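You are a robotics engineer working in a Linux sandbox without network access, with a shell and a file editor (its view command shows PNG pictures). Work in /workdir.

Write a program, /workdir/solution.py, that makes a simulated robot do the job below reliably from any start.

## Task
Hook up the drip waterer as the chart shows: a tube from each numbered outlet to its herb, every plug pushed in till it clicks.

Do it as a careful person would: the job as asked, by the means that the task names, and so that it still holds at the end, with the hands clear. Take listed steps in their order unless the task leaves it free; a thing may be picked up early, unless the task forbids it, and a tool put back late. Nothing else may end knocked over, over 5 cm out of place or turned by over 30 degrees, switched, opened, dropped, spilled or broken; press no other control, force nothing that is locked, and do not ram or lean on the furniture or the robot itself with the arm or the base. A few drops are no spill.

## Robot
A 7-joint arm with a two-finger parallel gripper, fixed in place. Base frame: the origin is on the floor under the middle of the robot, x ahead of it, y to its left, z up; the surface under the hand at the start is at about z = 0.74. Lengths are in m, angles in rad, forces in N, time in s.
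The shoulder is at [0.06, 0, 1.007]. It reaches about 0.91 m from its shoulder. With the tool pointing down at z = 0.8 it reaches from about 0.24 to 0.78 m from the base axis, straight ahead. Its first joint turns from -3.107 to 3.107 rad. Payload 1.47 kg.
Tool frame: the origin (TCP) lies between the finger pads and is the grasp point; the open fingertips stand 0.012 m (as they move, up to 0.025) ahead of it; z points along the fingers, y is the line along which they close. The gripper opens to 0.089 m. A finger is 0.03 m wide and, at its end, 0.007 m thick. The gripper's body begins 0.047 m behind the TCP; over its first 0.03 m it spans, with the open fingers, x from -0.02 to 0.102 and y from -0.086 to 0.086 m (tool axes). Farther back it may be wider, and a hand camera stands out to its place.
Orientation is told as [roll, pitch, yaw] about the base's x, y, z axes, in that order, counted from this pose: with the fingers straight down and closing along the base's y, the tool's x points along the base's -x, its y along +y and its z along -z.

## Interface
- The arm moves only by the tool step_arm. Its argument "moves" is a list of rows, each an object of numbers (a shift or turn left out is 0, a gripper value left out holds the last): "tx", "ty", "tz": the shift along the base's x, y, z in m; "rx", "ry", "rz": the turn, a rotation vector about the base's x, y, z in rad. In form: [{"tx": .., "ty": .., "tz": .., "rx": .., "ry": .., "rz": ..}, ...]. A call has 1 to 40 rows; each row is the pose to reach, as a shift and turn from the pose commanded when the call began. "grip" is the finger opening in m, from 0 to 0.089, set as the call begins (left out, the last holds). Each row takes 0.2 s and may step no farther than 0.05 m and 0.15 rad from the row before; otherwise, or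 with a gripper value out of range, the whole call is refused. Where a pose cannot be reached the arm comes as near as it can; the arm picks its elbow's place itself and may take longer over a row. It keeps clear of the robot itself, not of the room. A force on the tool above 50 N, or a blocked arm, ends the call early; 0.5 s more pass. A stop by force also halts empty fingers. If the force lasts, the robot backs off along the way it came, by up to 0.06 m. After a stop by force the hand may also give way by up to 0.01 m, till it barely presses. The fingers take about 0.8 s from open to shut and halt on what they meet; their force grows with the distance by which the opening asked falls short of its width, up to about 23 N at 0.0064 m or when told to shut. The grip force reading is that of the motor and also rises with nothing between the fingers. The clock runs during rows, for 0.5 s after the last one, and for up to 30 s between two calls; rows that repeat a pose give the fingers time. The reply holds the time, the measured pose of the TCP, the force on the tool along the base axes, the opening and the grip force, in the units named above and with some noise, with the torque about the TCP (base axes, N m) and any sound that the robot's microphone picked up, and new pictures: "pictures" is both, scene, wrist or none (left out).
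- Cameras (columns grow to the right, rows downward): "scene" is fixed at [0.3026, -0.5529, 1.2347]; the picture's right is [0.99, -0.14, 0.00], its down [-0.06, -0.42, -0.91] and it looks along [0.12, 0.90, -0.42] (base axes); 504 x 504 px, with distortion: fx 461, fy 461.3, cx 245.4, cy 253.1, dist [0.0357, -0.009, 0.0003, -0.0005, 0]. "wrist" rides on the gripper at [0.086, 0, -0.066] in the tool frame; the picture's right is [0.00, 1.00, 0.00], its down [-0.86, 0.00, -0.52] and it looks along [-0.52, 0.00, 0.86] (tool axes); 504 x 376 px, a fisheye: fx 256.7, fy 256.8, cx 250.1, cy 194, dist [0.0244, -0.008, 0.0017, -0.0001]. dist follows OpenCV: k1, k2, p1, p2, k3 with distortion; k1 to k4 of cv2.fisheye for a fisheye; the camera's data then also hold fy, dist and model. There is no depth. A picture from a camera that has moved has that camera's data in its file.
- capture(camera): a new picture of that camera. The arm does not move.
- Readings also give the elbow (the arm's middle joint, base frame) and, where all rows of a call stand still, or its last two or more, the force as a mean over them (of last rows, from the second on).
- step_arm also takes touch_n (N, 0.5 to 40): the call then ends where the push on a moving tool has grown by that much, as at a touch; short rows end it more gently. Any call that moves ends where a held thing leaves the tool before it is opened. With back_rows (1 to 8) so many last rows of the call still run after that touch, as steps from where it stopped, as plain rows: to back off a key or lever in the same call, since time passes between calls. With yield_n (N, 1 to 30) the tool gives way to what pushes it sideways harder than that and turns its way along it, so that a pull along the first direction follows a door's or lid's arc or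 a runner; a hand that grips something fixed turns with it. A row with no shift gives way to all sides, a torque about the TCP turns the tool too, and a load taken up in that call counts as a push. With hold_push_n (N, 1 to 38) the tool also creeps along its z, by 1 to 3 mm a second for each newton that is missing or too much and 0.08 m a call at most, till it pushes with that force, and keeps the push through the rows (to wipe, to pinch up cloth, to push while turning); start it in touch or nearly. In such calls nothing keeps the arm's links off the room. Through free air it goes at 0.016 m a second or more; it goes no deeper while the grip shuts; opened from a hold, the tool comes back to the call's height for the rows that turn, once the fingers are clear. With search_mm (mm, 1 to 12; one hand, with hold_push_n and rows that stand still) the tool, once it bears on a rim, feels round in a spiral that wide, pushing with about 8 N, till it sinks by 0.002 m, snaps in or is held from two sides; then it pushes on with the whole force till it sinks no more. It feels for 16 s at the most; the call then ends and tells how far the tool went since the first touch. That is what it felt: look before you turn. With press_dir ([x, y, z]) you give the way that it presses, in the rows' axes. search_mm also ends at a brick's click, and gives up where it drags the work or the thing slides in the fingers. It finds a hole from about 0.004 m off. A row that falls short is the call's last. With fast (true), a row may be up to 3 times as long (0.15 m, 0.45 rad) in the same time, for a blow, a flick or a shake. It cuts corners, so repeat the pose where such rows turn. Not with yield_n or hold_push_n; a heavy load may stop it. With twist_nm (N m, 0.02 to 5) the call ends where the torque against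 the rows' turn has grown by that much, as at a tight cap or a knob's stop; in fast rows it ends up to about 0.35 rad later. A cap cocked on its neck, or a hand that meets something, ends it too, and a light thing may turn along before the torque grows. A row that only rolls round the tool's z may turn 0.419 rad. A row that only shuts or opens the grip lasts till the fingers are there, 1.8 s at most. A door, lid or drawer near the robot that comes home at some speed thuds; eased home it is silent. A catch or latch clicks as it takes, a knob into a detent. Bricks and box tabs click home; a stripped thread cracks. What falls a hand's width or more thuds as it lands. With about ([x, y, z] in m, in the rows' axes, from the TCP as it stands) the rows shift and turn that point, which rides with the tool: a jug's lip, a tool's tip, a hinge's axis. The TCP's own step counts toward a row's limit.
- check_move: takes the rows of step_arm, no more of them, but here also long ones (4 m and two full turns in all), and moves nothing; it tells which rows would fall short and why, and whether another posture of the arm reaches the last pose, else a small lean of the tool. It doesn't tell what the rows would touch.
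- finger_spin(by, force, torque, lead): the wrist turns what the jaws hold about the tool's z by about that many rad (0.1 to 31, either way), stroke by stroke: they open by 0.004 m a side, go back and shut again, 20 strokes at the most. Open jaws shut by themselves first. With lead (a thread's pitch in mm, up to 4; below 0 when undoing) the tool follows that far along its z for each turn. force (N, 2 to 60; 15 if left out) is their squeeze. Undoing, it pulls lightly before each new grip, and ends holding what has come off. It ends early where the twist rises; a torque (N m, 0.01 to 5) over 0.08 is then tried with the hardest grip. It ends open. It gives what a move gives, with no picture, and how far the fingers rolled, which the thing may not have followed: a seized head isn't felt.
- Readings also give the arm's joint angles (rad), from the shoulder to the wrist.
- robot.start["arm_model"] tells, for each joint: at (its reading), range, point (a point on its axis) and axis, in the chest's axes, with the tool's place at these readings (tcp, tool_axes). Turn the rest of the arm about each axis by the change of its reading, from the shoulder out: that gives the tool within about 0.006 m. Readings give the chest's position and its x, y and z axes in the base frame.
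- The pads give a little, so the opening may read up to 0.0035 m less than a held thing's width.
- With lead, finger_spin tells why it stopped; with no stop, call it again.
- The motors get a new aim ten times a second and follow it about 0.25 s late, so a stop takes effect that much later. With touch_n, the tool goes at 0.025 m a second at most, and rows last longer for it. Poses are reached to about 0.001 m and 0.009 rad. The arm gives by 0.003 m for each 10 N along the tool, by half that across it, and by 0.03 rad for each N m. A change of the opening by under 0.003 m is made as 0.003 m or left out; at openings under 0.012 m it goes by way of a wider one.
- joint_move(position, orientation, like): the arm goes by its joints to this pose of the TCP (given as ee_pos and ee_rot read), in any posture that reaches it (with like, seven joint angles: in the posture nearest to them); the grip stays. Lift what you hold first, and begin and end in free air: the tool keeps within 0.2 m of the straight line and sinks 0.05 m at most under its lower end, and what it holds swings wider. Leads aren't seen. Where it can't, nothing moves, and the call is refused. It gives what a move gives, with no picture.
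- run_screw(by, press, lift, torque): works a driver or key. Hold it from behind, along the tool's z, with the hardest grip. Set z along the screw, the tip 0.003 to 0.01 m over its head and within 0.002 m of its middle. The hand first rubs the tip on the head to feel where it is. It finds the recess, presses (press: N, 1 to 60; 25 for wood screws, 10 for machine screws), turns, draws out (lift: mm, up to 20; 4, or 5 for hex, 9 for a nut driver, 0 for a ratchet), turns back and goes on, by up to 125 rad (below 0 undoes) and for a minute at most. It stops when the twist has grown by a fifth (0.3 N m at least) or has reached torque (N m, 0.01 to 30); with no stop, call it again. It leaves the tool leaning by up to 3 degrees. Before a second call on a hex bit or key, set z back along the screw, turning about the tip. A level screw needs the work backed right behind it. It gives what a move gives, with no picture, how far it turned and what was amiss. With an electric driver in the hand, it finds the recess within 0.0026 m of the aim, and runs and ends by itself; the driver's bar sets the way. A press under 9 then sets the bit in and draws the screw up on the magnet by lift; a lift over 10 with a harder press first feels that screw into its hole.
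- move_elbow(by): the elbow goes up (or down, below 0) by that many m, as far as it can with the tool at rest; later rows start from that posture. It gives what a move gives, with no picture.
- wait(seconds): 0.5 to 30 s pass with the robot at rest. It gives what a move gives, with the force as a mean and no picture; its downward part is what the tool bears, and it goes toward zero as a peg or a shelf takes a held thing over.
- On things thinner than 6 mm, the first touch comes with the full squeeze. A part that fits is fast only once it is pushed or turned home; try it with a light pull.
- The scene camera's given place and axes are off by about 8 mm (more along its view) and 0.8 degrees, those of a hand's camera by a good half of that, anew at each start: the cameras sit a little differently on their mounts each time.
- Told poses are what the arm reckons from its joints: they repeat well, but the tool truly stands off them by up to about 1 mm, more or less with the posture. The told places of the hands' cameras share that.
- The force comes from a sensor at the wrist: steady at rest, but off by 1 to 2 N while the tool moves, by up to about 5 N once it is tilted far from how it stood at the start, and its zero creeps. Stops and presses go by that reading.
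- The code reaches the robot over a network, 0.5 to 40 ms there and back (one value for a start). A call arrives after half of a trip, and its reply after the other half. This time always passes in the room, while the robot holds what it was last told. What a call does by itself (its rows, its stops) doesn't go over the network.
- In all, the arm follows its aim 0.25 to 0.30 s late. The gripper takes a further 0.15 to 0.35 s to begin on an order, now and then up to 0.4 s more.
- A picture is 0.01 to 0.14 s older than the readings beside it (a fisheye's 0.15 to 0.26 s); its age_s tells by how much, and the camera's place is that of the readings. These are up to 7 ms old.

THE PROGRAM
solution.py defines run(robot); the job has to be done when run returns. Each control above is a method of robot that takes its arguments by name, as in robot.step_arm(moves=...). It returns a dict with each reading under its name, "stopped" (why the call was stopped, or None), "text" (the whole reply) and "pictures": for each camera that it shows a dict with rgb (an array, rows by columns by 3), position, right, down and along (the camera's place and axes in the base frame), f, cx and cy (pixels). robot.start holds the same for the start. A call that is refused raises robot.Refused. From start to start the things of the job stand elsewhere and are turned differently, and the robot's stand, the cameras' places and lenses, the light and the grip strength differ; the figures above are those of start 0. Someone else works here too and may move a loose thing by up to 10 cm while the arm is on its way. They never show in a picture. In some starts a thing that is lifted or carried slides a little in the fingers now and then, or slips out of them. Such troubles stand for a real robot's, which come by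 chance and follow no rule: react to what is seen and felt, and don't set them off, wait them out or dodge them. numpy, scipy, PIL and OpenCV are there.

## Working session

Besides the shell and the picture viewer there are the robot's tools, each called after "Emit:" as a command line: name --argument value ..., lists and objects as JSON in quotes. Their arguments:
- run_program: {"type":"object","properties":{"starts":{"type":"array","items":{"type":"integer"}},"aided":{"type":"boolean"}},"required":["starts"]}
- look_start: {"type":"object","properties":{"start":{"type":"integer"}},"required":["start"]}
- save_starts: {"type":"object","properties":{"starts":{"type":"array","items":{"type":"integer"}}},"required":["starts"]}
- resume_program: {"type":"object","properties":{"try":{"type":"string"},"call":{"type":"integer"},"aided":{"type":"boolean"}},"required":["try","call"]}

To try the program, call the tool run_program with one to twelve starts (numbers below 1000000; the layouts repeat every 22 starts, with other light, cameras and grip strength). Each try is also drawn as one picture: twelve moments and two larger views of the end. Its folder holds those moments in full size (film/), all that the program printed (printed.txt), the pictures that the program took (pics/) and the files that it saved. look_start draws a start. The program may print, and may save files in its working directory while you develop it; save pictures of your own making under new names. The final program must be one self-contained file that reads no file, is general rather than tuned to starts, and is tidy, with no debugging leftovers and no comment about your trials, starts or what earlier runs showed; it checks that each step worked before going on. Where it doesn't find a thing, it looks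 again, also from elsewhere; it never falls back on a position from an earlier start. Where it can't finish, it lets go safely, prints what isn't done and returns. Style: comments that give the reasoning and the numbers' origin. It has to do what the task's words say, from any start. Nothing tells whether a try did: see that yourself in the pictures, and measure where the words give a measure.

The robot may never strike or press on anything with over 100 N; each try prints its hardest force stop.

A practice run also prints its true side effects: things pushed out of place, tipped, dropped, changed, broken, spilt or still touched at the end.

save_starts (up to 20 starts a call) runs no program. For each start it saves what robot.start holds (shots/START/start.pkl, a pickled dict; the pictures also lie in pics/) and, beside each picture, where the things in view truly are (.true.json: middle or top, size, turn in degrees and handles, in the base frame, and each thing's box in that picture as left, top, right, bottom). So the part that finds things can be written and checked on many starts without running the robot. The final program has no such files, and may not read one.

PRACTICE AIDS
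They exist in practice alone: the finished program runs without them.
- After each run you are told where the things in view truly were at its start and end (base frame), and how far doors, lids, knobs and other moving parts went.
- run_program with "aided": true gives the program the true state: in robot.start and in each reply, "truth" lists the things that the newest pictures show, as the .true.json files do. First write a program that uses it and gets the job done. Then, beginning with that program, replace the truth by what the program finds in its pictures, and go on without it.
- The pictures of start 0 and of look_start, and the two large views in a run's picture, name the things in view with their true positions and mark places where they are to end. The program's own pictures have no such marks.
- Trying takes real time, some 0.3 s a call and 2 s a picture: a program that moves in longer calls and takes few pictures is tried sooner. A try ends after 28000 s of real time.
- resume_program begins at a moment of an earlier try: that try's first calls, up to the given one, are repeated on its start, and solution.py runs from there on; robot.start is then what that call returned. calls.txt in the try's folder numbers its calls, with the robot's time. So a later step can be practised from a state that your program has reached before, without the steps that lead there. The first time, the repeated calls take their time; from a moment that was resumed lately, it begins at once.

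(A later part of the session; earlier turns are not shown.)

View /workdir/v/a.png

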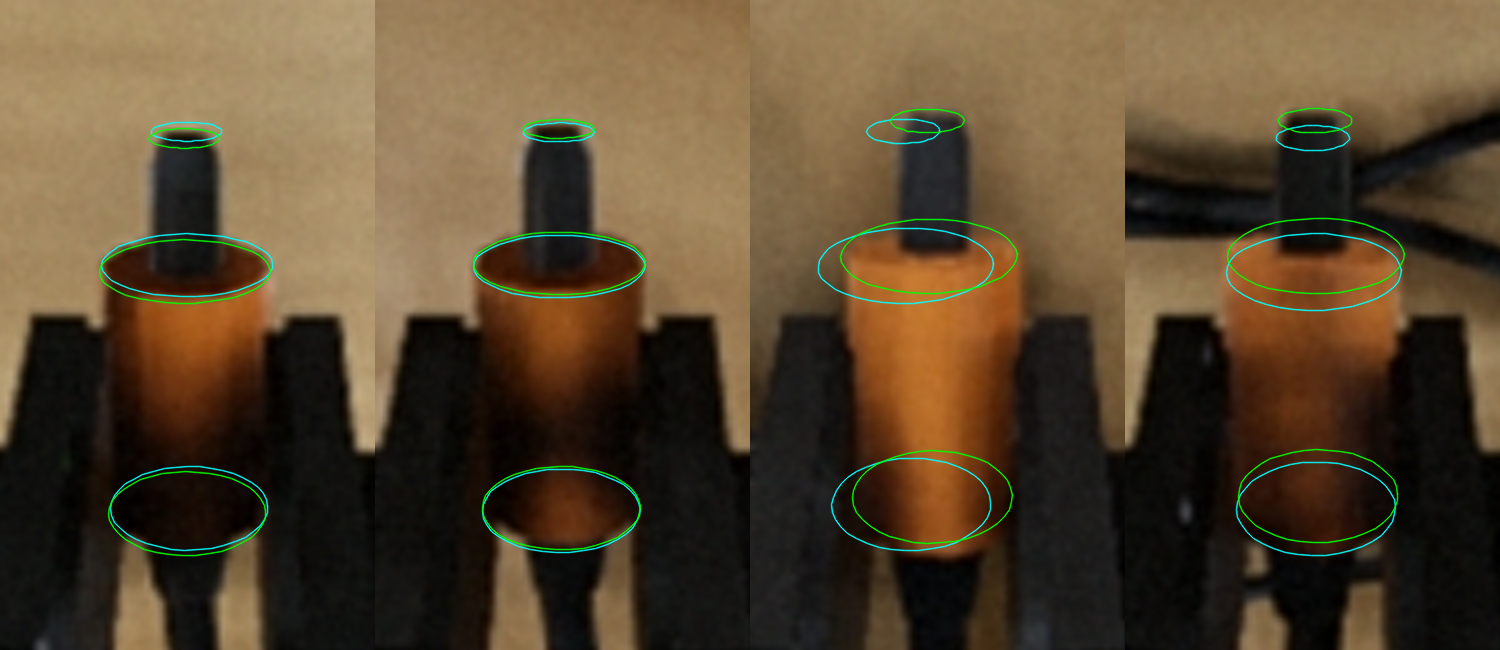

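```bash
cd /workdir; ls; wc -l src/*.py; cat src/a_base.py
```

```text
__pycache__
cal0.npy
crop.py
dev.py
e.py
e1.py
e2.py
e3.py
e4.py
ed.py
final_043.py
ins.py
ins2.py
ins3.py
lg.sh
lib0.py
mk.py
mm.py
mont.py
nl.py
off.py
ov.sh
p1.py
p2.py
p3.py
pics
px.sh
rp.py
rs.py
rs2.py
runs
seg.sh
seq.py
shots
solution.py
src
src_021
src_026
src_036
src_037
src_038
src_039
src_043
src_049
start0
t1.py
t10.py
t11.py
t12.py
t13.py
t14.py
t15.py
t16.py
t17.py
t18.py
t19.py
t2.py
t20.py
t3.py
t30.py
t31.py
t32.py
t33.py
t34.py
t35.py
t36.py
t37.py
t4.py
t5.py
t6.py
t7.py
t8.py
t9.py
tl.py
v
x1.py
xlib.py
   216 src/a_base.py
   182 src/b_view.py
   209 src/c_plugs.py
   138 src/d_boxes.py
   157 src/e_tubes.py
    63 src/f_chart.py
   250 src/g_grasp.py
   178 src/h_bench.py
   673 src/i_job.py
  2066 total
"""Hooks up the drip waterer: a tube from each numbered outlet to the herb that the chart names.

The hand camera finds the waterer and the herb boxes by their black socket cubes and matches the chart's
colour swatches with the tags on the herbs' labels. From then on the program alternates between two steps.
It looks the bench over, finding all ten plugs and following the tubes between them, and it does the one
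thing that this look calls for: it plugs in one plug, or moves one that is hemmed in to where it can be
taken. A plug counts as home once it has clicked and is still seen in its socket, and the job as done once
a look shows each tube running from its outlet to the right herb.

Lengths are in metres, angles in radians and forces in newtons. A heading is an angle about the vertical.
"""
import functools
import itertools

import cv2
import numpy as np
from scipy import ndimage
from scipy.optimize import least_squares, linear_sum_assignment
from scipy.spatial import cKDTree
from scipy.spatial.transform import Rotation

TABLE = 0.74
SHOULDER = np.array([0.06, 0.0, 1.007])
UP = np.array([0.0, 0.0, 1.0])
DEG = np.pi / 180
CAMERA_IN_TOOL = np.array([0.086, 0.0, -0.066])
WIDE_OPEN = 0.089
FREE_Z = TABLE + 0.23       # of the TCP: the fingertips then pass 0.03 over the herbs

# Sizes of the kit's parts, which are the same wherever they lie.
PLUG_R = 0.0075             # the plug's orange body
BODY = 0.025                # its length
STEM = 0.012                # the black stem that goes into a socket
STEM_R = 0.003
COLLAR = 0.010              # the black collar at the tube's end of the body
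TUBE_R = 0.00275
TUBE_LENGTH = 0.554         # from collar to collar
SOCKET_Z = TABLE + 0.0617   # the axis of every socket
CUBE = 0.020                # a socket is a hole in a black cube of this size


def ahead(heading):
    return np.array([np.cos(heading), np.sin(heading), 0.0])


def left_of(heading):
    return ahead(heading + np.pi / 2)


def wrap(angle):
    return (angle + np.pi) % (2 * np.pi) - np.pi


def bearing(vector):
    return np.arctan2(vector[..., 1], vector[..., 0])


def norm(vectors):
    return np.linalg.norm(vectors, axis=-1)


def at_height(point, z):
    return np.array([point[0], point[1], z])


# ---------------------------------------------------------------- the arm

FINGERS_DOWN = np.diag([1.0, -1.0, -1.0])


def attitude(heading, lean=0.0, roll=0.0):
    """Tool axes with the camera ahead along `heading`, the hand leaning back and rolled to the right."""
    return Rotation.from_euler('ZXY', [heading, roll, -lean]).as_matrix() @ FINGERS_DOWN


def tool_axes(reply):
    return Rotation.from_euler('xyz', reply['ee_rot']).as_matrix() @ np.diag([-1.0, 1.0, -1.0])


class Pose:
    def __init__(self, pos, heading, lean=0.0, roll=0.0):
        self.pos, self.heading, self.lean, self.roll = np.array(pos, float), heading, lean, roll

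    @property
    def axes(self):
        return attitude(self.heading, self.lean, self.roll)

    def shifted(self, shift):
        return Pose(self.pos + shift, self.heading, self.lean, self.roll)

    def at_height(self, z):
        return Pose(at_height(self.pos, z), self.heading, self.lean, self.roll)

    def wrist_turn(self):
        """About the reading of the last joint, which is 0 with the camera facing away from the base."""
        return wrap(bearing(self.pos - SHOULDER) - self.heading)

    def stretch(self):
        """Shoulder to wrist centre, which sits 0.247 behind the TCP and 0.076 to the side (arm model)."""
        z = self.axes[:, 2]
        out = self.pos - 0.247 * z - SHOULDER
        side = out - z * (out @ z)
        return norm(out - 0.076 * side / norm(side))

    def within_reach(self, least=0.16, most=0.63):
        """The pose, moved toward or away from the base until the arm is neither folded up nor stretched out."""
        pose, outward = self, 0.005 * ahead(bearing(self.pos - SHOULDER))
        while pose.stretch() > most and norm((pose.pos - SHOULDER)[:2]) > 0.1:
            pose = pose.shifted(-outward)
        while pose.stretch() < least:
            pose = pose.shifted(outward)
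        return pose


class Arm:
    def __init__(self, robot):
        self.robot, self.reply = robot, robot.start
        self.unloaded = self.force      # the force reading in free air, which creeps

    @property
    def pos(self):
        return np.array(self.reply['ee_pos'])

    @property
    def axes(self):
        return tool_axes(self.reply)

    @property
    def pose(self):
        heading, roll, pitch = Rotation.from_matrix(self.axes @ FINGERS_DOWN).as_euler('ZXY')
        return Pose(self.pos, heading, -pitch, roll)

    @property
    def force(self):
        return np.array(self.reply.get('mean force') or self.reply['wrist_force'])

    @property
    def opening(self):
        return self.reply['opening']

    def step(self, rows, **options):
        keys = ('tx', 'ty', 'tz', 'rx', 'ry', 'rz')
        self.reply = self.robot.step_arm(moves=[dict(zip(keys, map(float, row))) for row in rows], **options)
        return self.reply

    def shift(self, shift, rows=1, rest=0, **options):
        return self.step([np.asarray(shift) * min(i + 1, rows) / rows for i in range(rows + rest)], **options)

    @property
    def wrist_turn(self):
        joint = self.reply['joint angles'][6]
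        return joint + wrap(self.pose.wrist_turn() - joint)

    @staticmethod
    def yaw_between(start, goal, turn):
        """The change of heading, taken the way round that keeps the last joint off its stops."""
        swing = wrap(bearing(goal.pos - SHOULDER) - bearing(start.pos - SHOULDER))
        yaw = wrap(goal.heading - start.heading)
        return yaw + 2 * np.pi * np.round((turn + swing - yaw - goal.wrist_turn()) / (2 * np.pi))

    def path(self, goals, pace):
        """Poses along straight lines through the goals, `pace` metres or three times as many radians apart."""
        start, turn, poses = self.pose, self.wrist_turn, []
        for goal in goals:
            change = np.array([self.yaw_between(start, goal, turn), goal.lean - start.lean, goal.roll - start.roll])
            count = int(np.ceil(max(1, norm(goal.pos - start.pos) / pace, np.abs(change).sum() / (3 * pace))))
            poses += [Pose(start.pos + (goal.pos - start.pos) * t, *([start.heading, start.lean, start.roll] + change * t))
                      for t in np.arange(1, count + 1) / count]
            start, turn = goal, goal.wrist_turn()
        return poses

    def rows_for(self, poses):
        pos, axes = self.pos, self.axes
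        return [np.r_[p.pos - pos, Rotation.from_matrix(p.axes @ axes.T).as_rotvec()] for p in poses]

    def move(self, *goals, pace=0.045, rest=0, **options):
        """Goes through the goals in straight lines; True if it got to the last one."""
        poses = self.path(goals, pace)
        while poses:
            part, poses = poses[:20], poses[20:]
            if poses:
                self.step(self.rows_for(part), **{k: v for k, v in options.items() if k != 'pictures'})
            else:
                self.step(self.rows_for(part + part[-1:] * rest), **options)
            if self.reply['stopped'] or norm(self.pos - part[-1].pos) > 0.004:
                return False
        return True

    def travel(self, goal, **options):
        """A move in free air, which keeps above the herbs and swings round the base rather than cutting past it."""
        ends = [self.pose, goal]
        if norm((goal.pos - self.pos)[:2]) < 0.1:
            return self.move(goal, **options)
        start, end = (p.at_height(max(p.pos[2], FREE_Z)).within_reach() for p in ends)
        near, far = (at_height(p.pos - SHOULDER, 0.0) for p in (start, end))
        swing, yaw = wrap(bearing(far) - bearing(near)), self.yaw_between(start, end, self.wrist_turn)
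        vias = [start] * int(self.pos[2] < FREE_Z - 0.005)
        for t in np.linspace(0, 1, int(abs(swing) / 0.35) + 2)[1:-1]:
            pos = SHOULDER + ahead(bearing(near) + swing * t) * (norm(near) + (norm(far) - norm(near)) * t)
            vias.append(Pose(at_height(pos, start.pos[2] + (end.pos[2] - start.pos[2]) * t), start.heading + yaw * t,
                             start.lean + (end.lean - start.lean) * t, start.roll + (end.roll - start.roll) * t).within_reach())
        return self.move(*vias, *[end] * int(goal.pos[2] < FREE_Z), goal, **options)

    def wait(self, seconds):
        self.reply = self.robot.wait(seconds=seconds)

    def unwind(self):
        """Moves near the base wind the first and third joints against each other, until one meets its stop."""
        if abs(self.reply['joint angles'][2]) > 0.6:
            # A move by the joints may sink by 0.05 on its way.
            self.move(self.pose.at_height(max(self.pos[2], FREE_Z + 0.05)).within_reach(0.3, 0.58))
            like = [float(bearing(self.pos - SHOULDER)), 0.2, 0.0, 1.8, 0.0, 1.3, float(self.wrist_turn)]
            try:
                self.reply = self.robot.joint_move(position=self.reply['ee_pos'], orientation=self.reply['ee_rot'], like=like)
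            except self.robot.Refused:
                self.reply = self.robot.move_elbow(by=0.2)
```

```bash
cd /workdir; cat src/i_job.py
```

```text
# ---------------------------------------------------------------- the job

CARRY_Z = TABLE + 0.105     # of a carried plug: over the tubes that arch down from the sockets, and the rims
ROOM = PLUG_GAP / 2 + FINGER
PLUG_WIDTH = (0.013, 0.0162)        # what the opening reads with a plug, and only a plug, between the pads
RESTING = CUBE / 2 + STEM_R + 0.0018    # of a stem on a cube over the hole; the plug tips up a little at the touch


class Job:
    def __init__(self, robot):
        self.arm = Arm(robot)
        self.bench = Bench(self.arm)
        self.drawn = 0      # how often the last tube has been drawn aside

    # -------- choosing

    def hindrance(self, plug, socket):
        """0 for a plug that can be taken as it lies, 1 if it has to be moved first."""
        bench = self.bench
        if plug.hidden or plug.troubles > 2 * in_the_air(plug) or plan_plug_grasp(plug, socket, bench.boxes) is None:
            return 1.0
        if in_the_air(plug):
            return 0.5
        room = Clutter(bench.plugs, plug, 0.06).room(plug.centre, plug.heading)
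        return float(np.clip((ROOM + 0.004 - room) / 0.01, 0, 1))

    def choose(self):
        """The next plug and its socket; no socket for a plug that only has to be moved."""
        bench = self.bench
        loose = [plug for plug in bench.plugs if not (plug.socket or plug.mate.socket)]
        # Whatever stirs a tube may tip a plug off the table's edge, and its weight draws the tube after it.
        for plug in loose:
            if dangles(plug.mate) and not plug.hidden and plug.troubles < 4:
                plug.aim = self.way_up(plug)
                return plug, None
            if bench.edge_distance(plug.centre) < 0.02 and not dangles(plug) and plug.troubles < 3:
                return plug, None
        for plug, socket in itertools.product(bench.plugs, bench.sockets):
            if not (plug.socket or plug.hidden or socket.plugged) and norm(plug.shoulder - socket.mouth) < 0.017:
                return plug, socket     # it hangs there by its stem
        for plug in bench.plugs:        # a tube that has been begun is finished first
            if plug.mate.socket and not plug.socket and not bench.partner[plug.mate.socket].plugged:
                return plug, bench.partner[plug.mate.socket]
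        spans = {outlet: bench.partner[outlet].mouth - outlet.mouth for outlet in bench.sockets[:5]
                 if not (outlet.plugged or bench.partner[outlet].plugged)}
        if not (spans and loose):
            raise Setback('the tubes do not lead where they should')
        # Long links go first: they have the least slack for finding a way past the loops of others.
        long = {outlet: span for outlet, span in spans.items() if norm(span) > 0.22}
        return self.begin_long(long, loose) if long else self.begin_short(spans, loose)

    def leading(self, plugs, way):
        """Of each tube the plug that lies farther in a direction, from the tube nearest the boxes outward."""
        return sorted((plug for plug in plugs if (plug.centre - plug.mate.centre) @ way > 0),
                      key=lambda plug: -self.bench.row.to_local(plug.tube)[:, 0].mean())

    def begin_long(self, spans, loose):
        """The plug and the herb with which to begin one of the long links."""
        options = []
        for outlet, span in spans.items():
            # Of links to the same side, the one whose outlet is nearest to that side leads; the fuller side is begun.
            alike = [other for other in spans if spans[other] @ span > 0]
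            if any((other.mouth - outlet.mouth) @ span > 0 for other in alike):
                continue
            # The plugs keep their sides, so that the tube hangs in an open U.
            for rank, plug in enumerate(self.leading(loose, span)):
                # The long links take the tubes nearest the boxes, which would else be left under their loops.
                # They take them from the outside in, so that no loop sweeps a loose tube before it.
                herb, beyond = self.bench.partner[outlet], rank + 1 - len(spans)
                cost = max(0.75 * beyond, -0.2 * beyond) + 0.7 * self.hindrance(plug, herb) + 0.2 * min(plug.troubles, 6)
                options.append((cost - 0.3 * len(alike) - norm(span), plug, herb))
        return min(options, key=lambda option: option[0])[1:]

    def begin_short(self, spans, loose):
        """The same for the short links, whose loops reach out to the table's edge and trap any tube that lies there.

        So the link on the robot's side comes last, and the tube for it is first drawn over to that side.
        """
        partner, along = self.bench.partner, left_of(self.bench.row.heading)
        outlets = sorted(spans, key=lambda outlet: norm(partner[outlet].mouth - SHOULDER))
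        first, last = outlets[-1], outlets[0]
        if len(outlets) == 2 and len(loose) == 4:
            way = along * np.sign((last.mouth - first.mouth) @ along)
            lags = {plug: (last.mouth - plug.mate.centre) @ way for plug in self.leading(loose, way)[::-1]}
            spare = min(lags, key=lambda plug: (lags[plug] > 0.1, plug.troubles // 2))
            if lags[spare] > 0.1 and self.drawn < 4:
                self.drawn += 1
                spare.aim = way * (lags[spare] - 0.02)
                return spare, None
            loose = [plug for plug in loose if spare not in (plug, plug.mate)]
        # The end with the shorter way goes first, since a tube that is pushed far bulges over the edge.
        ends = [(plug, partner[first] if (plug.centre - plug.mate.centre) @ spans[first] > 0 else first) for plug in loose]
        return min(ends, key=lambda end: norm(end[0].centre - end[1].mouth) + 0.05 * min(end[0].troubles, 6))

    def way_up(self, plug):
        """The shift along the table by which a plug draws the dangling rest of its tube up over the edge."""
        bench = self.bench
        brink = plug.tube[np.argmax(bench.edge_distance(plug.tube) < 0.01)]
        headings = bench.row.heading + np.array([75, -75]) * DEG
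        spots = brink + (TUBE_LENGTH + 0.12) * np.array([ahead(heading) for heading in headings])
        costs = self.spot_cost(plug, spots, headings, TUBE_LENGTH) + 4 * norm(spots - plug.centre)
        return at_height(spots[costs.argmin()] - plug.centre, 0.0)

    # -------- taking hold and letting go

    def look_down_at(self, point, pose, pictures=2):
        """Close pictures of a point: one from the side for its height, the last from straight above."""
        aside = 0.08 * ahead(self.bench.row.heading) * (1 if norm((point - SHOULDER)[:2]) < 0.36 else -1)
        camera = at_height(point, max(TABLE + 0.235, point[2] + 0.2))
        return [self.bench.look(camera + shift, pose.heading, max(pose.lean, 10 * DEG), 0.18) for shift in (aside, 0)[-pictures:]]

    def look_closely(self, plug, pose):
        """Places a plug exactly, and returns the picture from above it."""
        views = self.look_down_at(plug.centre, pose)
        seen, share = fit_plug(views, plug, [other for other in self.bench.plugs if other is not plug and not other.hidden])
        say('close', round(share, 2), ((seen.centre - plug.centre) * 1000).round(1), 'z %.1f turn %.0f pitch %.0f' % ((seen.centre[2] - TABLE) * 1000, wrap(seen.heading - plug.heading) / DEG, seen.pitch / DEG))  #dbg
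        if share < 0.55 or norm((seen.centre - plug.centre)[:2]) > 0.012 or abs(wrap(seen.heading - plug.heading)) > 0.4:
            raise Setback('a plug is no longer where it was')
        plug.centre, plug.heading, plug.pitch = seen.centre, seen.heading, seen.pitch
        if not in_the_air(plug) and lies_reversed(views[-1], plug):
            plug.heading, plug.pitch = wrap(plug.heading + np.pi), -plug.pitch
            raise Setback('a plug lies the other way round')
        return views[-1]

    def come_down(self, pose, gap, touch, slack=0.002):
        """Lowers the open fingers round something, if `touch` as far as the table. False if they land on something else."""
        arm, up = self.arm, attitude(pose.heading, 0.0, pose.roll) @ [0, 0, -1]
        over = pose.shifted(up * 0.03)
        if not (arm.move(over.at_height(max(arm.pos[2], over.pos[2])).within_reach(0.14, 0.65), rest=4, grip=gap)
                and arm.move(over, pose.shifted(up * 0.012), pace=0.025, rest=1)):
            return False
        return self.touch_down(pose, touch, slack)

    def touch_down(self, pose, touch, slack=0.002):
        arm, up = self.arm, attitude(pose.heading, 0.0, pose.roll) @ [0, 0, -1]
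        goal = pose.shifted(-up * 0.004 * touch)
        arm.move(goal, pace=0.0015, touch_n=3)
        if (arm.pos - pose.pos) @ up > 0.002:       # the force reading alone may have jumped
            arm.move(goal, pace=0.001, touch_n=3)
        say('touch', ((arm.pos - pose.pos) * 1000).round(1), bool(arm.reply['stopped']))  #dbg
        return (arm.pos - pose.pos) @ up < slack and norm(arm.pos - pose.pos) < 0.008

    def grips(self, least, most):
        """Shuts the fingers; True if what they hold is as wide as given."""
        self.arm.shift([0, 0, 0], grip=0.0)
        say('grip', self.arm.opening)  #dbg
        return least < self.arm.opening < most

    def let_go(self):
        """Opens just enough to clear what was held, and rises."""
        arm = self.arm
        if arm.opening < PLUG_GAP - 0.003:
            arm.shift([0, 0, 0], grip=PLUG_GAP + 0.001 if arm.opening > 0.009 else TUBE_GAP)
        pose = arm.pose
        if pose.pos[2] > FREE_Z - 0.005:
            return
        clear = pose.shifted(attitude(pose.heading, 0.0, pose.roll) @ [0, 0, -0.03])
        rise = clear.at_height(max(FREE_Z, clear.pos[2])).within_reach().pos - clear.pos
        # Tubes may hang on the fingers' edges, and 5 N on them drags the waterer along. Opening wide sheds them.
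        for share in np.linspace(0, 1, int(norm(rise) / 0.035) + 2):
            arm.move(clear.shifted(rise * share), rest=2)
            lower = arm.pose.shifted(-UP * 0.015)
            if norm(arm.force - arm.unloaded) > 1.5 and room_for(OPEN_HAND, lower, self.bench.boxes) > 0.01:
                say('hooked', (arm.force - arm.unloaded).round(1))  #dbg
                arm.move(lower, rest=4, grip=WIDE_OPEN if arm.opening < 0.05 else PLUG_GAP)

    def take(self, plug, socket):
        """Grips a plug for its socket, where it lies if it can, and returns how it sits in the hand."""
        boxes = self.bench.boxes
        view = self.look_closely(plug, plan_plug_grasp(plug, socket, boxes))
        pose, flat = plan_plug_grasp(plug, socket, boxes), lies_flat(plug)
        say('free', free_width(view, plug), flat, pose and 'lean %.0f stretch %.2f' % (pose.lean / DEG, pose.stretch()))  #dbg
        if pose is None or not in_the_air(plug) and free_width(view, plug) < ROOM - 0.001:
            return self.rearrange(plug, socket)
        plug.handled = plug.mate.handled = True
        if not self.come_down(pose, PLUG_GAP, flat, 0.002 if flat else 0.003):
            self.let_go()
            return self.rearrange(plug, socket)
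        if not self.grips(*PLUG_WIDTH):
            raise Setback('a plug could not be gripped where it lay')
        if flat:    # the fingers have just touched the table, which tells its true height
            plug.centre[2], plug.pitch = TABLE + PLUG_R + max(self.arm.pos[2] - pose.pos[2], -0.002), 0.0
        return Hold(self.arm.pose, plug)

    def regrip(self, plug, socket):
        """Changes to the grasp for the socket. The fingers stay round the plug, so that its tube can't spring it away."""
        arm = self.arm
        for _ in range(3):
            pose = plan_plug_grasp(plug, socket, self.bench.boxes)
            if pose is None:
                return None
            arm.shift([0, 0, 0], grip=PLUG_GAP - 0.002)
            if not (arm.move(pose.shifted(UP * 0.004), pace=0.012, touch_n=5) and self.touch_down(pose, True)
                    and self.grips(*PLUG_WIDTH)):
                break
            low, plug.centre[2] = arm.pose, TABLE + PLUG_R + arm.pos[2] - pose.pos[2]
            hold = Hold(low, plug)
            # Lifted, the plug shows clear of its shadow.
            arm.move(low.shifted(UP * 0.02), pace=0.01, rest=2, pictures='wrist')
            if hold.match(self.bench.view()) < 0.1:
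                break
            if -0.0025 < hold.slip < 0.0045:
                return hold
            plug.centre = at_height(plug.centre + hold.slip * ahead(plug.heading), TABLE + PLUG_R)
            arm.move(low.shifted(UP * 0.002), pace=0.004, touch_n=4)
        raise Setback('a plug could not be gripped anew')

    def spot_cost(self, plug, centres, headings, own):
        """How poor a place on the table is for taking a plug up again."""
        bench = self.bench
        centres = np.c_[centres[:, :2], np.full(len(centres), TABLE + PLUG_R)]
        out = centres - SHOULDER
        reach, inside = norm(out[:, :2]), bench.edge_distance(centres)
        room = Clutter(bench.plugs, plug, own).room(centres, headings)
        shortfalls = [(0.04 - room) * 15, np.minimum((ROOM + 0.007 - room) * 150, 1.5),
                      (0.085 - np.min([box.distance(centres, from_above=True) for box in bench.boxes], axis=0)) * 25,
                      (0.05 - inside) * 40, (0.03 - inside) * 80, (0.27 - reach) * 30, (reach - 0.72) * 15,
                      (np.abs(wrap(bearing(out) - headings)) - 2.2) * 2]
        if plug.mate.socket:    # too near the seated end, the tube bulges over the edge
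            span = norm(centres - plug.mate.rear)
            shortfalls += [(span - 0.52) * 50, (0.4 - span) * 10]
        return np.maximum(shortfalls, 0).sum(0)

    def arch_cost(self, start, shifts):
        """Up to 1.1 for ways along which the fingers would push into the tubes that arch down from the sockets."""
        arches = [point[:2] for plug in self.bench.plugs if plug.socket for point in plug.tube[:Tracer.STEPS // 3]
                  if point[2] > TABLE + 0.015]
        ways = (start + np.linspace(0.3, 1, 12)[:, None, None] * shifts)[..., :2]
        return 50 * np.maximum(0.022 - cKDTree(arches).query(ways)[0].min(0), 0) if arches else 0.0

    def clear_spot(self, plug):
        """Cost, shift and turn to a better place. A tube gives way to the side, but springs back lengthwise."""
        misses = Frame([0, 0, 0], plug.heading).grid(*[np.arange(-0.24, 0.241, 0.01)] * 2, 0.0).reshape(-1, 3)
        shifts = plug.aim + misses
        turns = np.arctan2(shifts @ left_of(plug.heading), 0.18 + np.maximum(shifts @ ahead(plug.heading), 0))
        costs = (self.spot_cost(plug, plug.centre + shifts, plug.heading + turns, 0.3) + self.arch_cost(plug.centre, shifts)
                 + 4 * norm(misses) + 3 * np.abs(misses @ ahead(plug.heading)) + 0.5 * plug.troubles * (norm(shifts) < 0.025))
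        best = costs.argmin()
        return costs[best], shifts[best], turns[best]

    def set_down(self, pose, over):
        """Takes what is held over to a pose on the table, `over` metres above it, and lowers it there."""
< truncated lines 245-412 >
...6):
            raise Setback('a tube slipped out of the fingers')
        pose, out = arm.pose, at_height(arm.pos - anchor, 0.0)
        headings = bearing(out) + np.linspace(-0.9, 0.9, 37)
        ways = np.array([ahead(heading) for heading in headings])
        best = np.argmin(self.spot_cost(plug, anchor + 0.52 * ways, headings, TUBE_LENGTH) + np.abs(headings - bearing(out)))
        # The tube is to lie a little slack, and to leave the fingers more along the row than it reaches them.
        turn = wrap(headings[best] - pose.heading + np.pi / 2) % np.pi - np.pi / 2
        spot = Pose(at_height(anchor + (norm(out) - 0.03) * ways[best], pose.pos[2]), pose.heading + turn, pose.lean)
        arm.move(pose.shifted(UP * 0.04 - out * 0.03 / norm(out)), pace=0.01, touch_n=4)
        self.set_down(spot, 0.12)

    # -------- carrying and plugging in

    def tug(self, plug, hold):
        """Makes sure of a plug whose tube is lost among others: only the right one comes taut against the seated end."""
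        arm, anchor = self.arm, at_height(plug.mate.rear, SOCKET_Z + 0.015)

        def pose(beyond, way):
            return hold.pose_for(anchor + (TUBE_LENGTH + beyond + COLLAR + BODY) * ahead(way), way)

        now = bearing(plug.rear - anchor)
        cost, way = min((awkwardness(pose(0.02, now + turn), self.bench.boxes) + abs(turn), now + turn)
                        for turn in np.linspace(-0.3, 0.3, 7))
        if cost == np.inf or not arm.move(arm.pose.at_height(pose(0, way).pos[2]), pose(-0.06, way), pace=0.02, touch_n=4):
            return
        for beyond in np.arange(-0.05, 0.021, 0.005):
            arm.move(pose(beyond, way), rest=2)
            say('tug', round(beyond, 3), (arm.unloaded - arm.force) @ ahead(way))  #dbg
            if (arm.unloaded - arm.force) @ ahead(way) > 1.5:       # a loose tube drags along under 0.2 N
                for other in set(plug.regret) - {plug.mate}:
                    plug.regret[other] = other.regret[plug] = np.inf
                return
        if arm.opening < 0.011:
            raise Setback('a plug slipped out of the fingers')
        plug.regret[plug.mate] = plug.mate.regret[plug] = np.inf
        raise Setback('a plug turned out to belong to another tube')

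    def carry(self, plug, hold, socket):
        """Lifts the plug and takes it along the row, turning it, so that it comes straight at the socket."""
        arm, bench, row = self.arm, self.bench, self.bench.row
        start, goal = (at_height(p, CARRY_Z) for p in (plug.shoulder - 0.015 * plug.axis, socket.mouth - 0.06 * ahead(socket.heading)))
        (u, v, _), (goal_u, goal_v, _) = row.to_local([start, goal])
        lane = np.clip(u, goal_u - 0.09, goal_u - 0.05)
        first = hold.pose_for(start, plug.heading, arm.pose.roll)
        last = hold.pose_for(goal, socket.heading, hold.roll)
        yaw = arm.yaw_between(first, last, arm.wrist_turn)
        poses = [arm.pose.shifted(UP * 0.02), first.within_reach()]
        for share in (1 / 3, 2 / 3, 1):
            point = row.to_base([u + (lane - u) * min(2 * share, 1), v + (goal_v - v) * share, CARRY_Z])
            room = min(box.distance(at_height(point, SOCKET_Z)) for box in bench.boxes)
            point -= ahead(row.heading) * max(0.09 - room, 0)
            poses.append(hold.pose_for(point, plug.heading + yaw * share, hold.roll * share).within_reach())
        if not arm.move(*poses, last.within_reach(), pace=0.04, rest=2, touch_n=5, pictures='wrist') or arm.opening < 0.011:
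            raise Setback('a tube caught on the way' if arm.opening > 0.011 else 'a plug slipped out of the fingers')

    def lay_down(self, plug, hold):
        """Lays a plug that is still in the hand at the nearest clear place."""
        arm = self.arm
        plug.centre = at_height(arm.pos + arm.axes @ hold.shoulder - ahead(arm.pose.heading) * BODY / 2, TABLE + PLUG_R)
        plug.heading, plug.pitch = arm.pose.heading, 0.0
        _, shift, turn = self.clear_spot(plug)
        plug.centre, plug.heading = plug.centre + shift, plug.heading + turn
        self.set_down(hold.pose_for(plug.shoulder, plug.heading).within_reach(), CARRY_Z - TABLE)

    def before(self, hold, socket, back, up):
        """The pose that holds the plug's shoulder `back` before the socket's mouth and `up` above it."""
        return hold.pose_for(socket.mouth - back * ahead(socket.heading) + up * UP, socket.heading, hold.roll)

    def offset(self, hold, socket):
        """The shoulder from the socket's mouth: into it, to the left and up."""
        return socket.box.frame.axes @ (self.arm.pos + self.arm.axes @ hold.shoulder - socket.mouth)

    def line_up(self, hold, socket):
        """Goes by pictures of the plug in the hand and of the cubes to bring the stem just before and above its cube."""
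        arm, box, view = self.arm, socket.box, self.bench.view()
        if hold.match(view) < 0.1 or not hold.sits_well():
            raise Setback('a plug slid in the fingers')
        # From afar the cubes stand against the shaded box and show weakly; close up they must show clearly.
        frame, contrast = settle_frame([view], box.frame, box.offsets, 0.009, 0.0)
        say('cube', round(contrast, 2), (box.frame.to_local(frame.origin)[:2] * 1000).round(1))  #dbg
        if contrast < 0.1:
            raise Setback('a box is no longer where it was')
        box.frame = frame
        if not arm.move(self.before(hold, socket, 0.02, 0.023), pace=0.02, rest=2, touch_n=6, pictures='wrist'):
            raise Setback('something is in the way of a socket')
        frame, contrast = settle_frame([self.bench.view()], box.frame, [socket.offset], 0.005, 0.0)
        say('cube', round(contrast, 2), (box.frame.to_local(frame.origin)[:2] * 1000).round(1))  #dbg
        if contrast < 0.2:
            raise Setback('a box is no longer where it was')
        box.frame = frame

    def feel_height(self, hold, socket):
        """Lowers the stem onto the cube. The hole forgives only 0.002 up or down, less than the camera can tell."""
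        arm, felt = self.arm, 0.0
        if not arm.move(self.before(hold, socket, 0.007, 0.023), pace=0.004, rest=2, touch_n=4):
            return False
        for _ in range(6):
            rows = int((self.offset(hold, socket)[2] - RESTING + 0.009) / 0.0005)
            if rows < 2 or not arm.shift(-UP * 0.0005 * rows, rows, touch_n=1)['stopped']:
                break
            # In motion the reading wanders by as much as this light touch, so one far from the expected height is repeated.
            felt, last = self.offset(hold, socket)[2] - RESTING, felt
            say('felt', round(felt * 1000, 1))  #dbg
            if abs(felt) < 0.0025 or abs(felt - last) < 0.0005:
                hold.lower(felt, arm.axes)
                return True
        return False

    def twist(self, hold, socket, advance, rows=8):
        """Two twists to and fro about the plug's axis, while the hand is told to go on by `advance`.

        They are slow, 0.04 rad a row: in quicker ones the arm strays from the axis and shakes the box along.
        """
        swings = np.r_[np.tile(np.r_[1:4, 4:-4:-1, -4:1] / 4, 2), 0, 0]
        self.arm.step([np.r_[advance * min((i + 1) / rows, 1), ahead(socket.heading) * TWIST * swing]
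                       for i, swing in enumerate(swings)], about=(self.arm.axes @ hold.shoulder).tolist())

    def twist_with(self, hold, socket, push, tare):
        """Twists under a push along the socket (a pull if below 0), giving way to what presses sideways."""
        way, force = ahead(socket.heading), self.arm.force - tare
        # The arm gives about 0.0005 per newton along the plug, less than half of that across it.
        self.twist(hold, socket, way * np.clip((push + force @ way) * 0.0005, -0.005, 0.0022)
                   + (force - (force @ way) * way) * 0.0002)
        say('twist', (self.offset(hold, socket) * 1000).round(1), (socket.box.frame.axes @ (self.arm.force - tare)).round(1), self.arm.reply.get('heard'))  #dbg

    def push_home(self, hold, socket):
        """Pushes the plug in with a to-and-fro twist; True at the click, else it is drawn out again.

        Pushed straight, the fit takes about 17 N, and a box may slide at half of that. A twist uses the fit's
        friction up sideways, so that the plug creeps home under about 8 N.
        """
        arm, way = self.arm, ahead(socket.heading)
        # The aim is a little high: a stem that is pressed down turns the plug deeper into the pads, not out of them.
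        if not arm.move(*(self.before(hold, socket, back, up) for back, up in ((0.008, 0.017), (0.016, 0.017), (0.016, 0.0006))),
                        pace=0.005, rest=2):
            return False
        tare = arm.force
        self.twist(hold, socket, way * 0.012, 20)
        say('enter', (self.offset(hold, socket) * 1000).round(1), (socket.box.frame.axes @ (arm.force - tare)).round(1))  #dbg
        for k in range(20):
            self.twist_with(hold, socket, min(7.5 + 0.6 * k, 15), tare)
            if any(word in str(arm.reply.get('heard')) for word in ('snap', 'click')):
                arm.shift(way * ((arm.force - tare) @ way) * 0.0004, rest=1)
                return True
            depth = self.offset(hold, socket)[0]
            if arm.opening < 0.011:
                raise Setback('a plug slipped out of the fingers')
            if k and depth < -0.009:     # a stem that has missed the hole stays that far short
                break
            if depth > 0.007:       # the box is sliding; without a twist, the fit holds well enough to draw it back
                arm.shift(-way * (depth + 0.01), 10, rest=1)
                say('ratchet', (self.offset(hold, socket) * 1000).round(1), (socket.box.frame.axes @ (arm.force - tare)).round(1))  #dbg
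                arm.shift(way * ((arm.force - tare) @ way + 4) * 0.0005, 4, rest=2)
        self.draw_out(hold, socket, tare)
        if depth > -0.009:      # the box may have turned under the push, which only a look at the whole bench shows
            raise Setback(f'a plug did not click into {socket.name}')
        return False

    def draw_out(self, hold, socket, tare):
        """Twists the plug out of the socket and backs off; False if it stays in."""
        arm, way = self.arm, ahead(socket.heading)
        for _ in range(14):
            if not arm.move(arm.pose.shifted(-way * 0.004), pace=0.001, rest=2, touch_n=6 - min((arm.force - tare) @ way, 0)) \
                    or (arm.force - tare) @ way > 3:
                self.twist_with(hold, socket, -9, tare)
            if self.offset(hold, socket)[0] < -0.018:
                return (arm.force - tare) @ way < 4
        return False

    def plug_in(self, hold, socket):
        arm = self.arm
        for _ in range(3):
            self.line_up(hold, socket)
            if self.feel_height(hold, socket) and self.push_home(hold, socket):
                return
            if not self.back_off(hold, socket):
                break
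        raise Setback(f'a plug did not find the hole of {socket.name}')

    def back_off(self, hold, socket):
        return self.arm.move(self.before(hold, socket, 0.03, max(self.offset(hold, socket)[2], 0) + 0.004),
                             self.before(hold, socket, 0.06, CARRY_Z - SOCKET_Z), pace=0.01, rest=2, touch_n=8, pictures='wrist')

    def connect(self, plug, hold, socket):
        arm = self.arm
        hold.roll = insertion_roll(hold, socket, self.bench.boxes)[1]
        try:
            if norm(self.offset(hold, socket)) > 0.02:
                if plug.mate.socket and plug.margin < 40:
                    self.tug(plug, hold)
                self.carry(plug, hold, socket)
                self.plug_in(hold, socket)
            else:
                # A plug that was left in the socket begins anew, unless it holds against a pull: then it is home.
                arm.shift([0, 0, 0], rest=2)
                if self.draw_out(hold, socket, arm.force):
                    self.back_off(hold, socket)
                    self.plug_in(hold, socket)
                elif arm.opening < 0.011:
                    raise Setback('a plug slipped out of the fingers')
        except Setback:
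            # A plug that is stuck half way is left in its socket; the next look finds it there.
            gap = norm(self.offset(hold, socket))
            if gap > 0.018 and arm.opening > 0.011:
                if gap < 0.05:
                    self.back_off(hold, socket)
                self.lay_down(plug, hold)
            else:
                plug.centre = arm.pos + arm.axes @ (hold.shoulder - hold.axis * BODY / 2)
            raise
        socket.plugged = True
        plug.socket, plug.centre, plug.heading = socket, socket.seated_plug().centre, socket.heading

    def advance(self):
        """Does the one thing that the bench, as just seen, calls for."""
        plug, socket = self.choose()
        self.arm.unwind()
        self.bench.tried.append(plug.centre.copy())
        say('== next', socket and socket.name, self.bench.row.to_local(plug.centre).round(3), round(wrap(plug.heading - self.bench.row.heading) / DEG), socket and round(self.hindrance(plug, socket), 2))  #dbg
        if socket and dangles(plug) and plug.mate.socket:
            return self.haul(plug)
        hold = self.take(plug, socket) if socket and self.hindrance(plug, socket) < 1 else self.rearrange(plug, socket)
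        if hold:
            self.connect(plug, hold, socket)

    def work(self):
        """Looks, acts and looks again until a look shows all five tubes in place. Returns what stopped it, if any."""
        bench, setbacks = self.bench, []
        for _ in range(60):
            try:
                if bench.partner:
                    bench.take_stock()
                else:
                    bench.study()
                if not bench.open_links():
                    return None
                self.advance()
            except (Setback, self.arm.robot.Refused) as setback:
                say('SETBACK', setback)  #dbg
                setbacks.append(setback)
            self.let_go()
            if len(setbacks) == 20:
                return setbacks[-1]
            if len(setbacks) == 8 or _ > 23: return 'dev cap'  #dbg
        return 'the tubes could not be sorted out'


def run(robot):
    job = Job(robot)
    try:
        trouble = job.work()
    except Exception as error:      # whatever it was, the hand must not be left holding or touching anything
        say(__import__('traceback').format_exc())  #dbg
        trouble = repr(error)
        job.let_go()
    if trouble:
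        print(f'Stopped: {trouble}.')
        for outlet in job.bench.open_links():
            print(f'Not done: the tube from {outlet.name} to its herb.')
    else:
        print('All five tubes are plugged in as the chart shows.')
```

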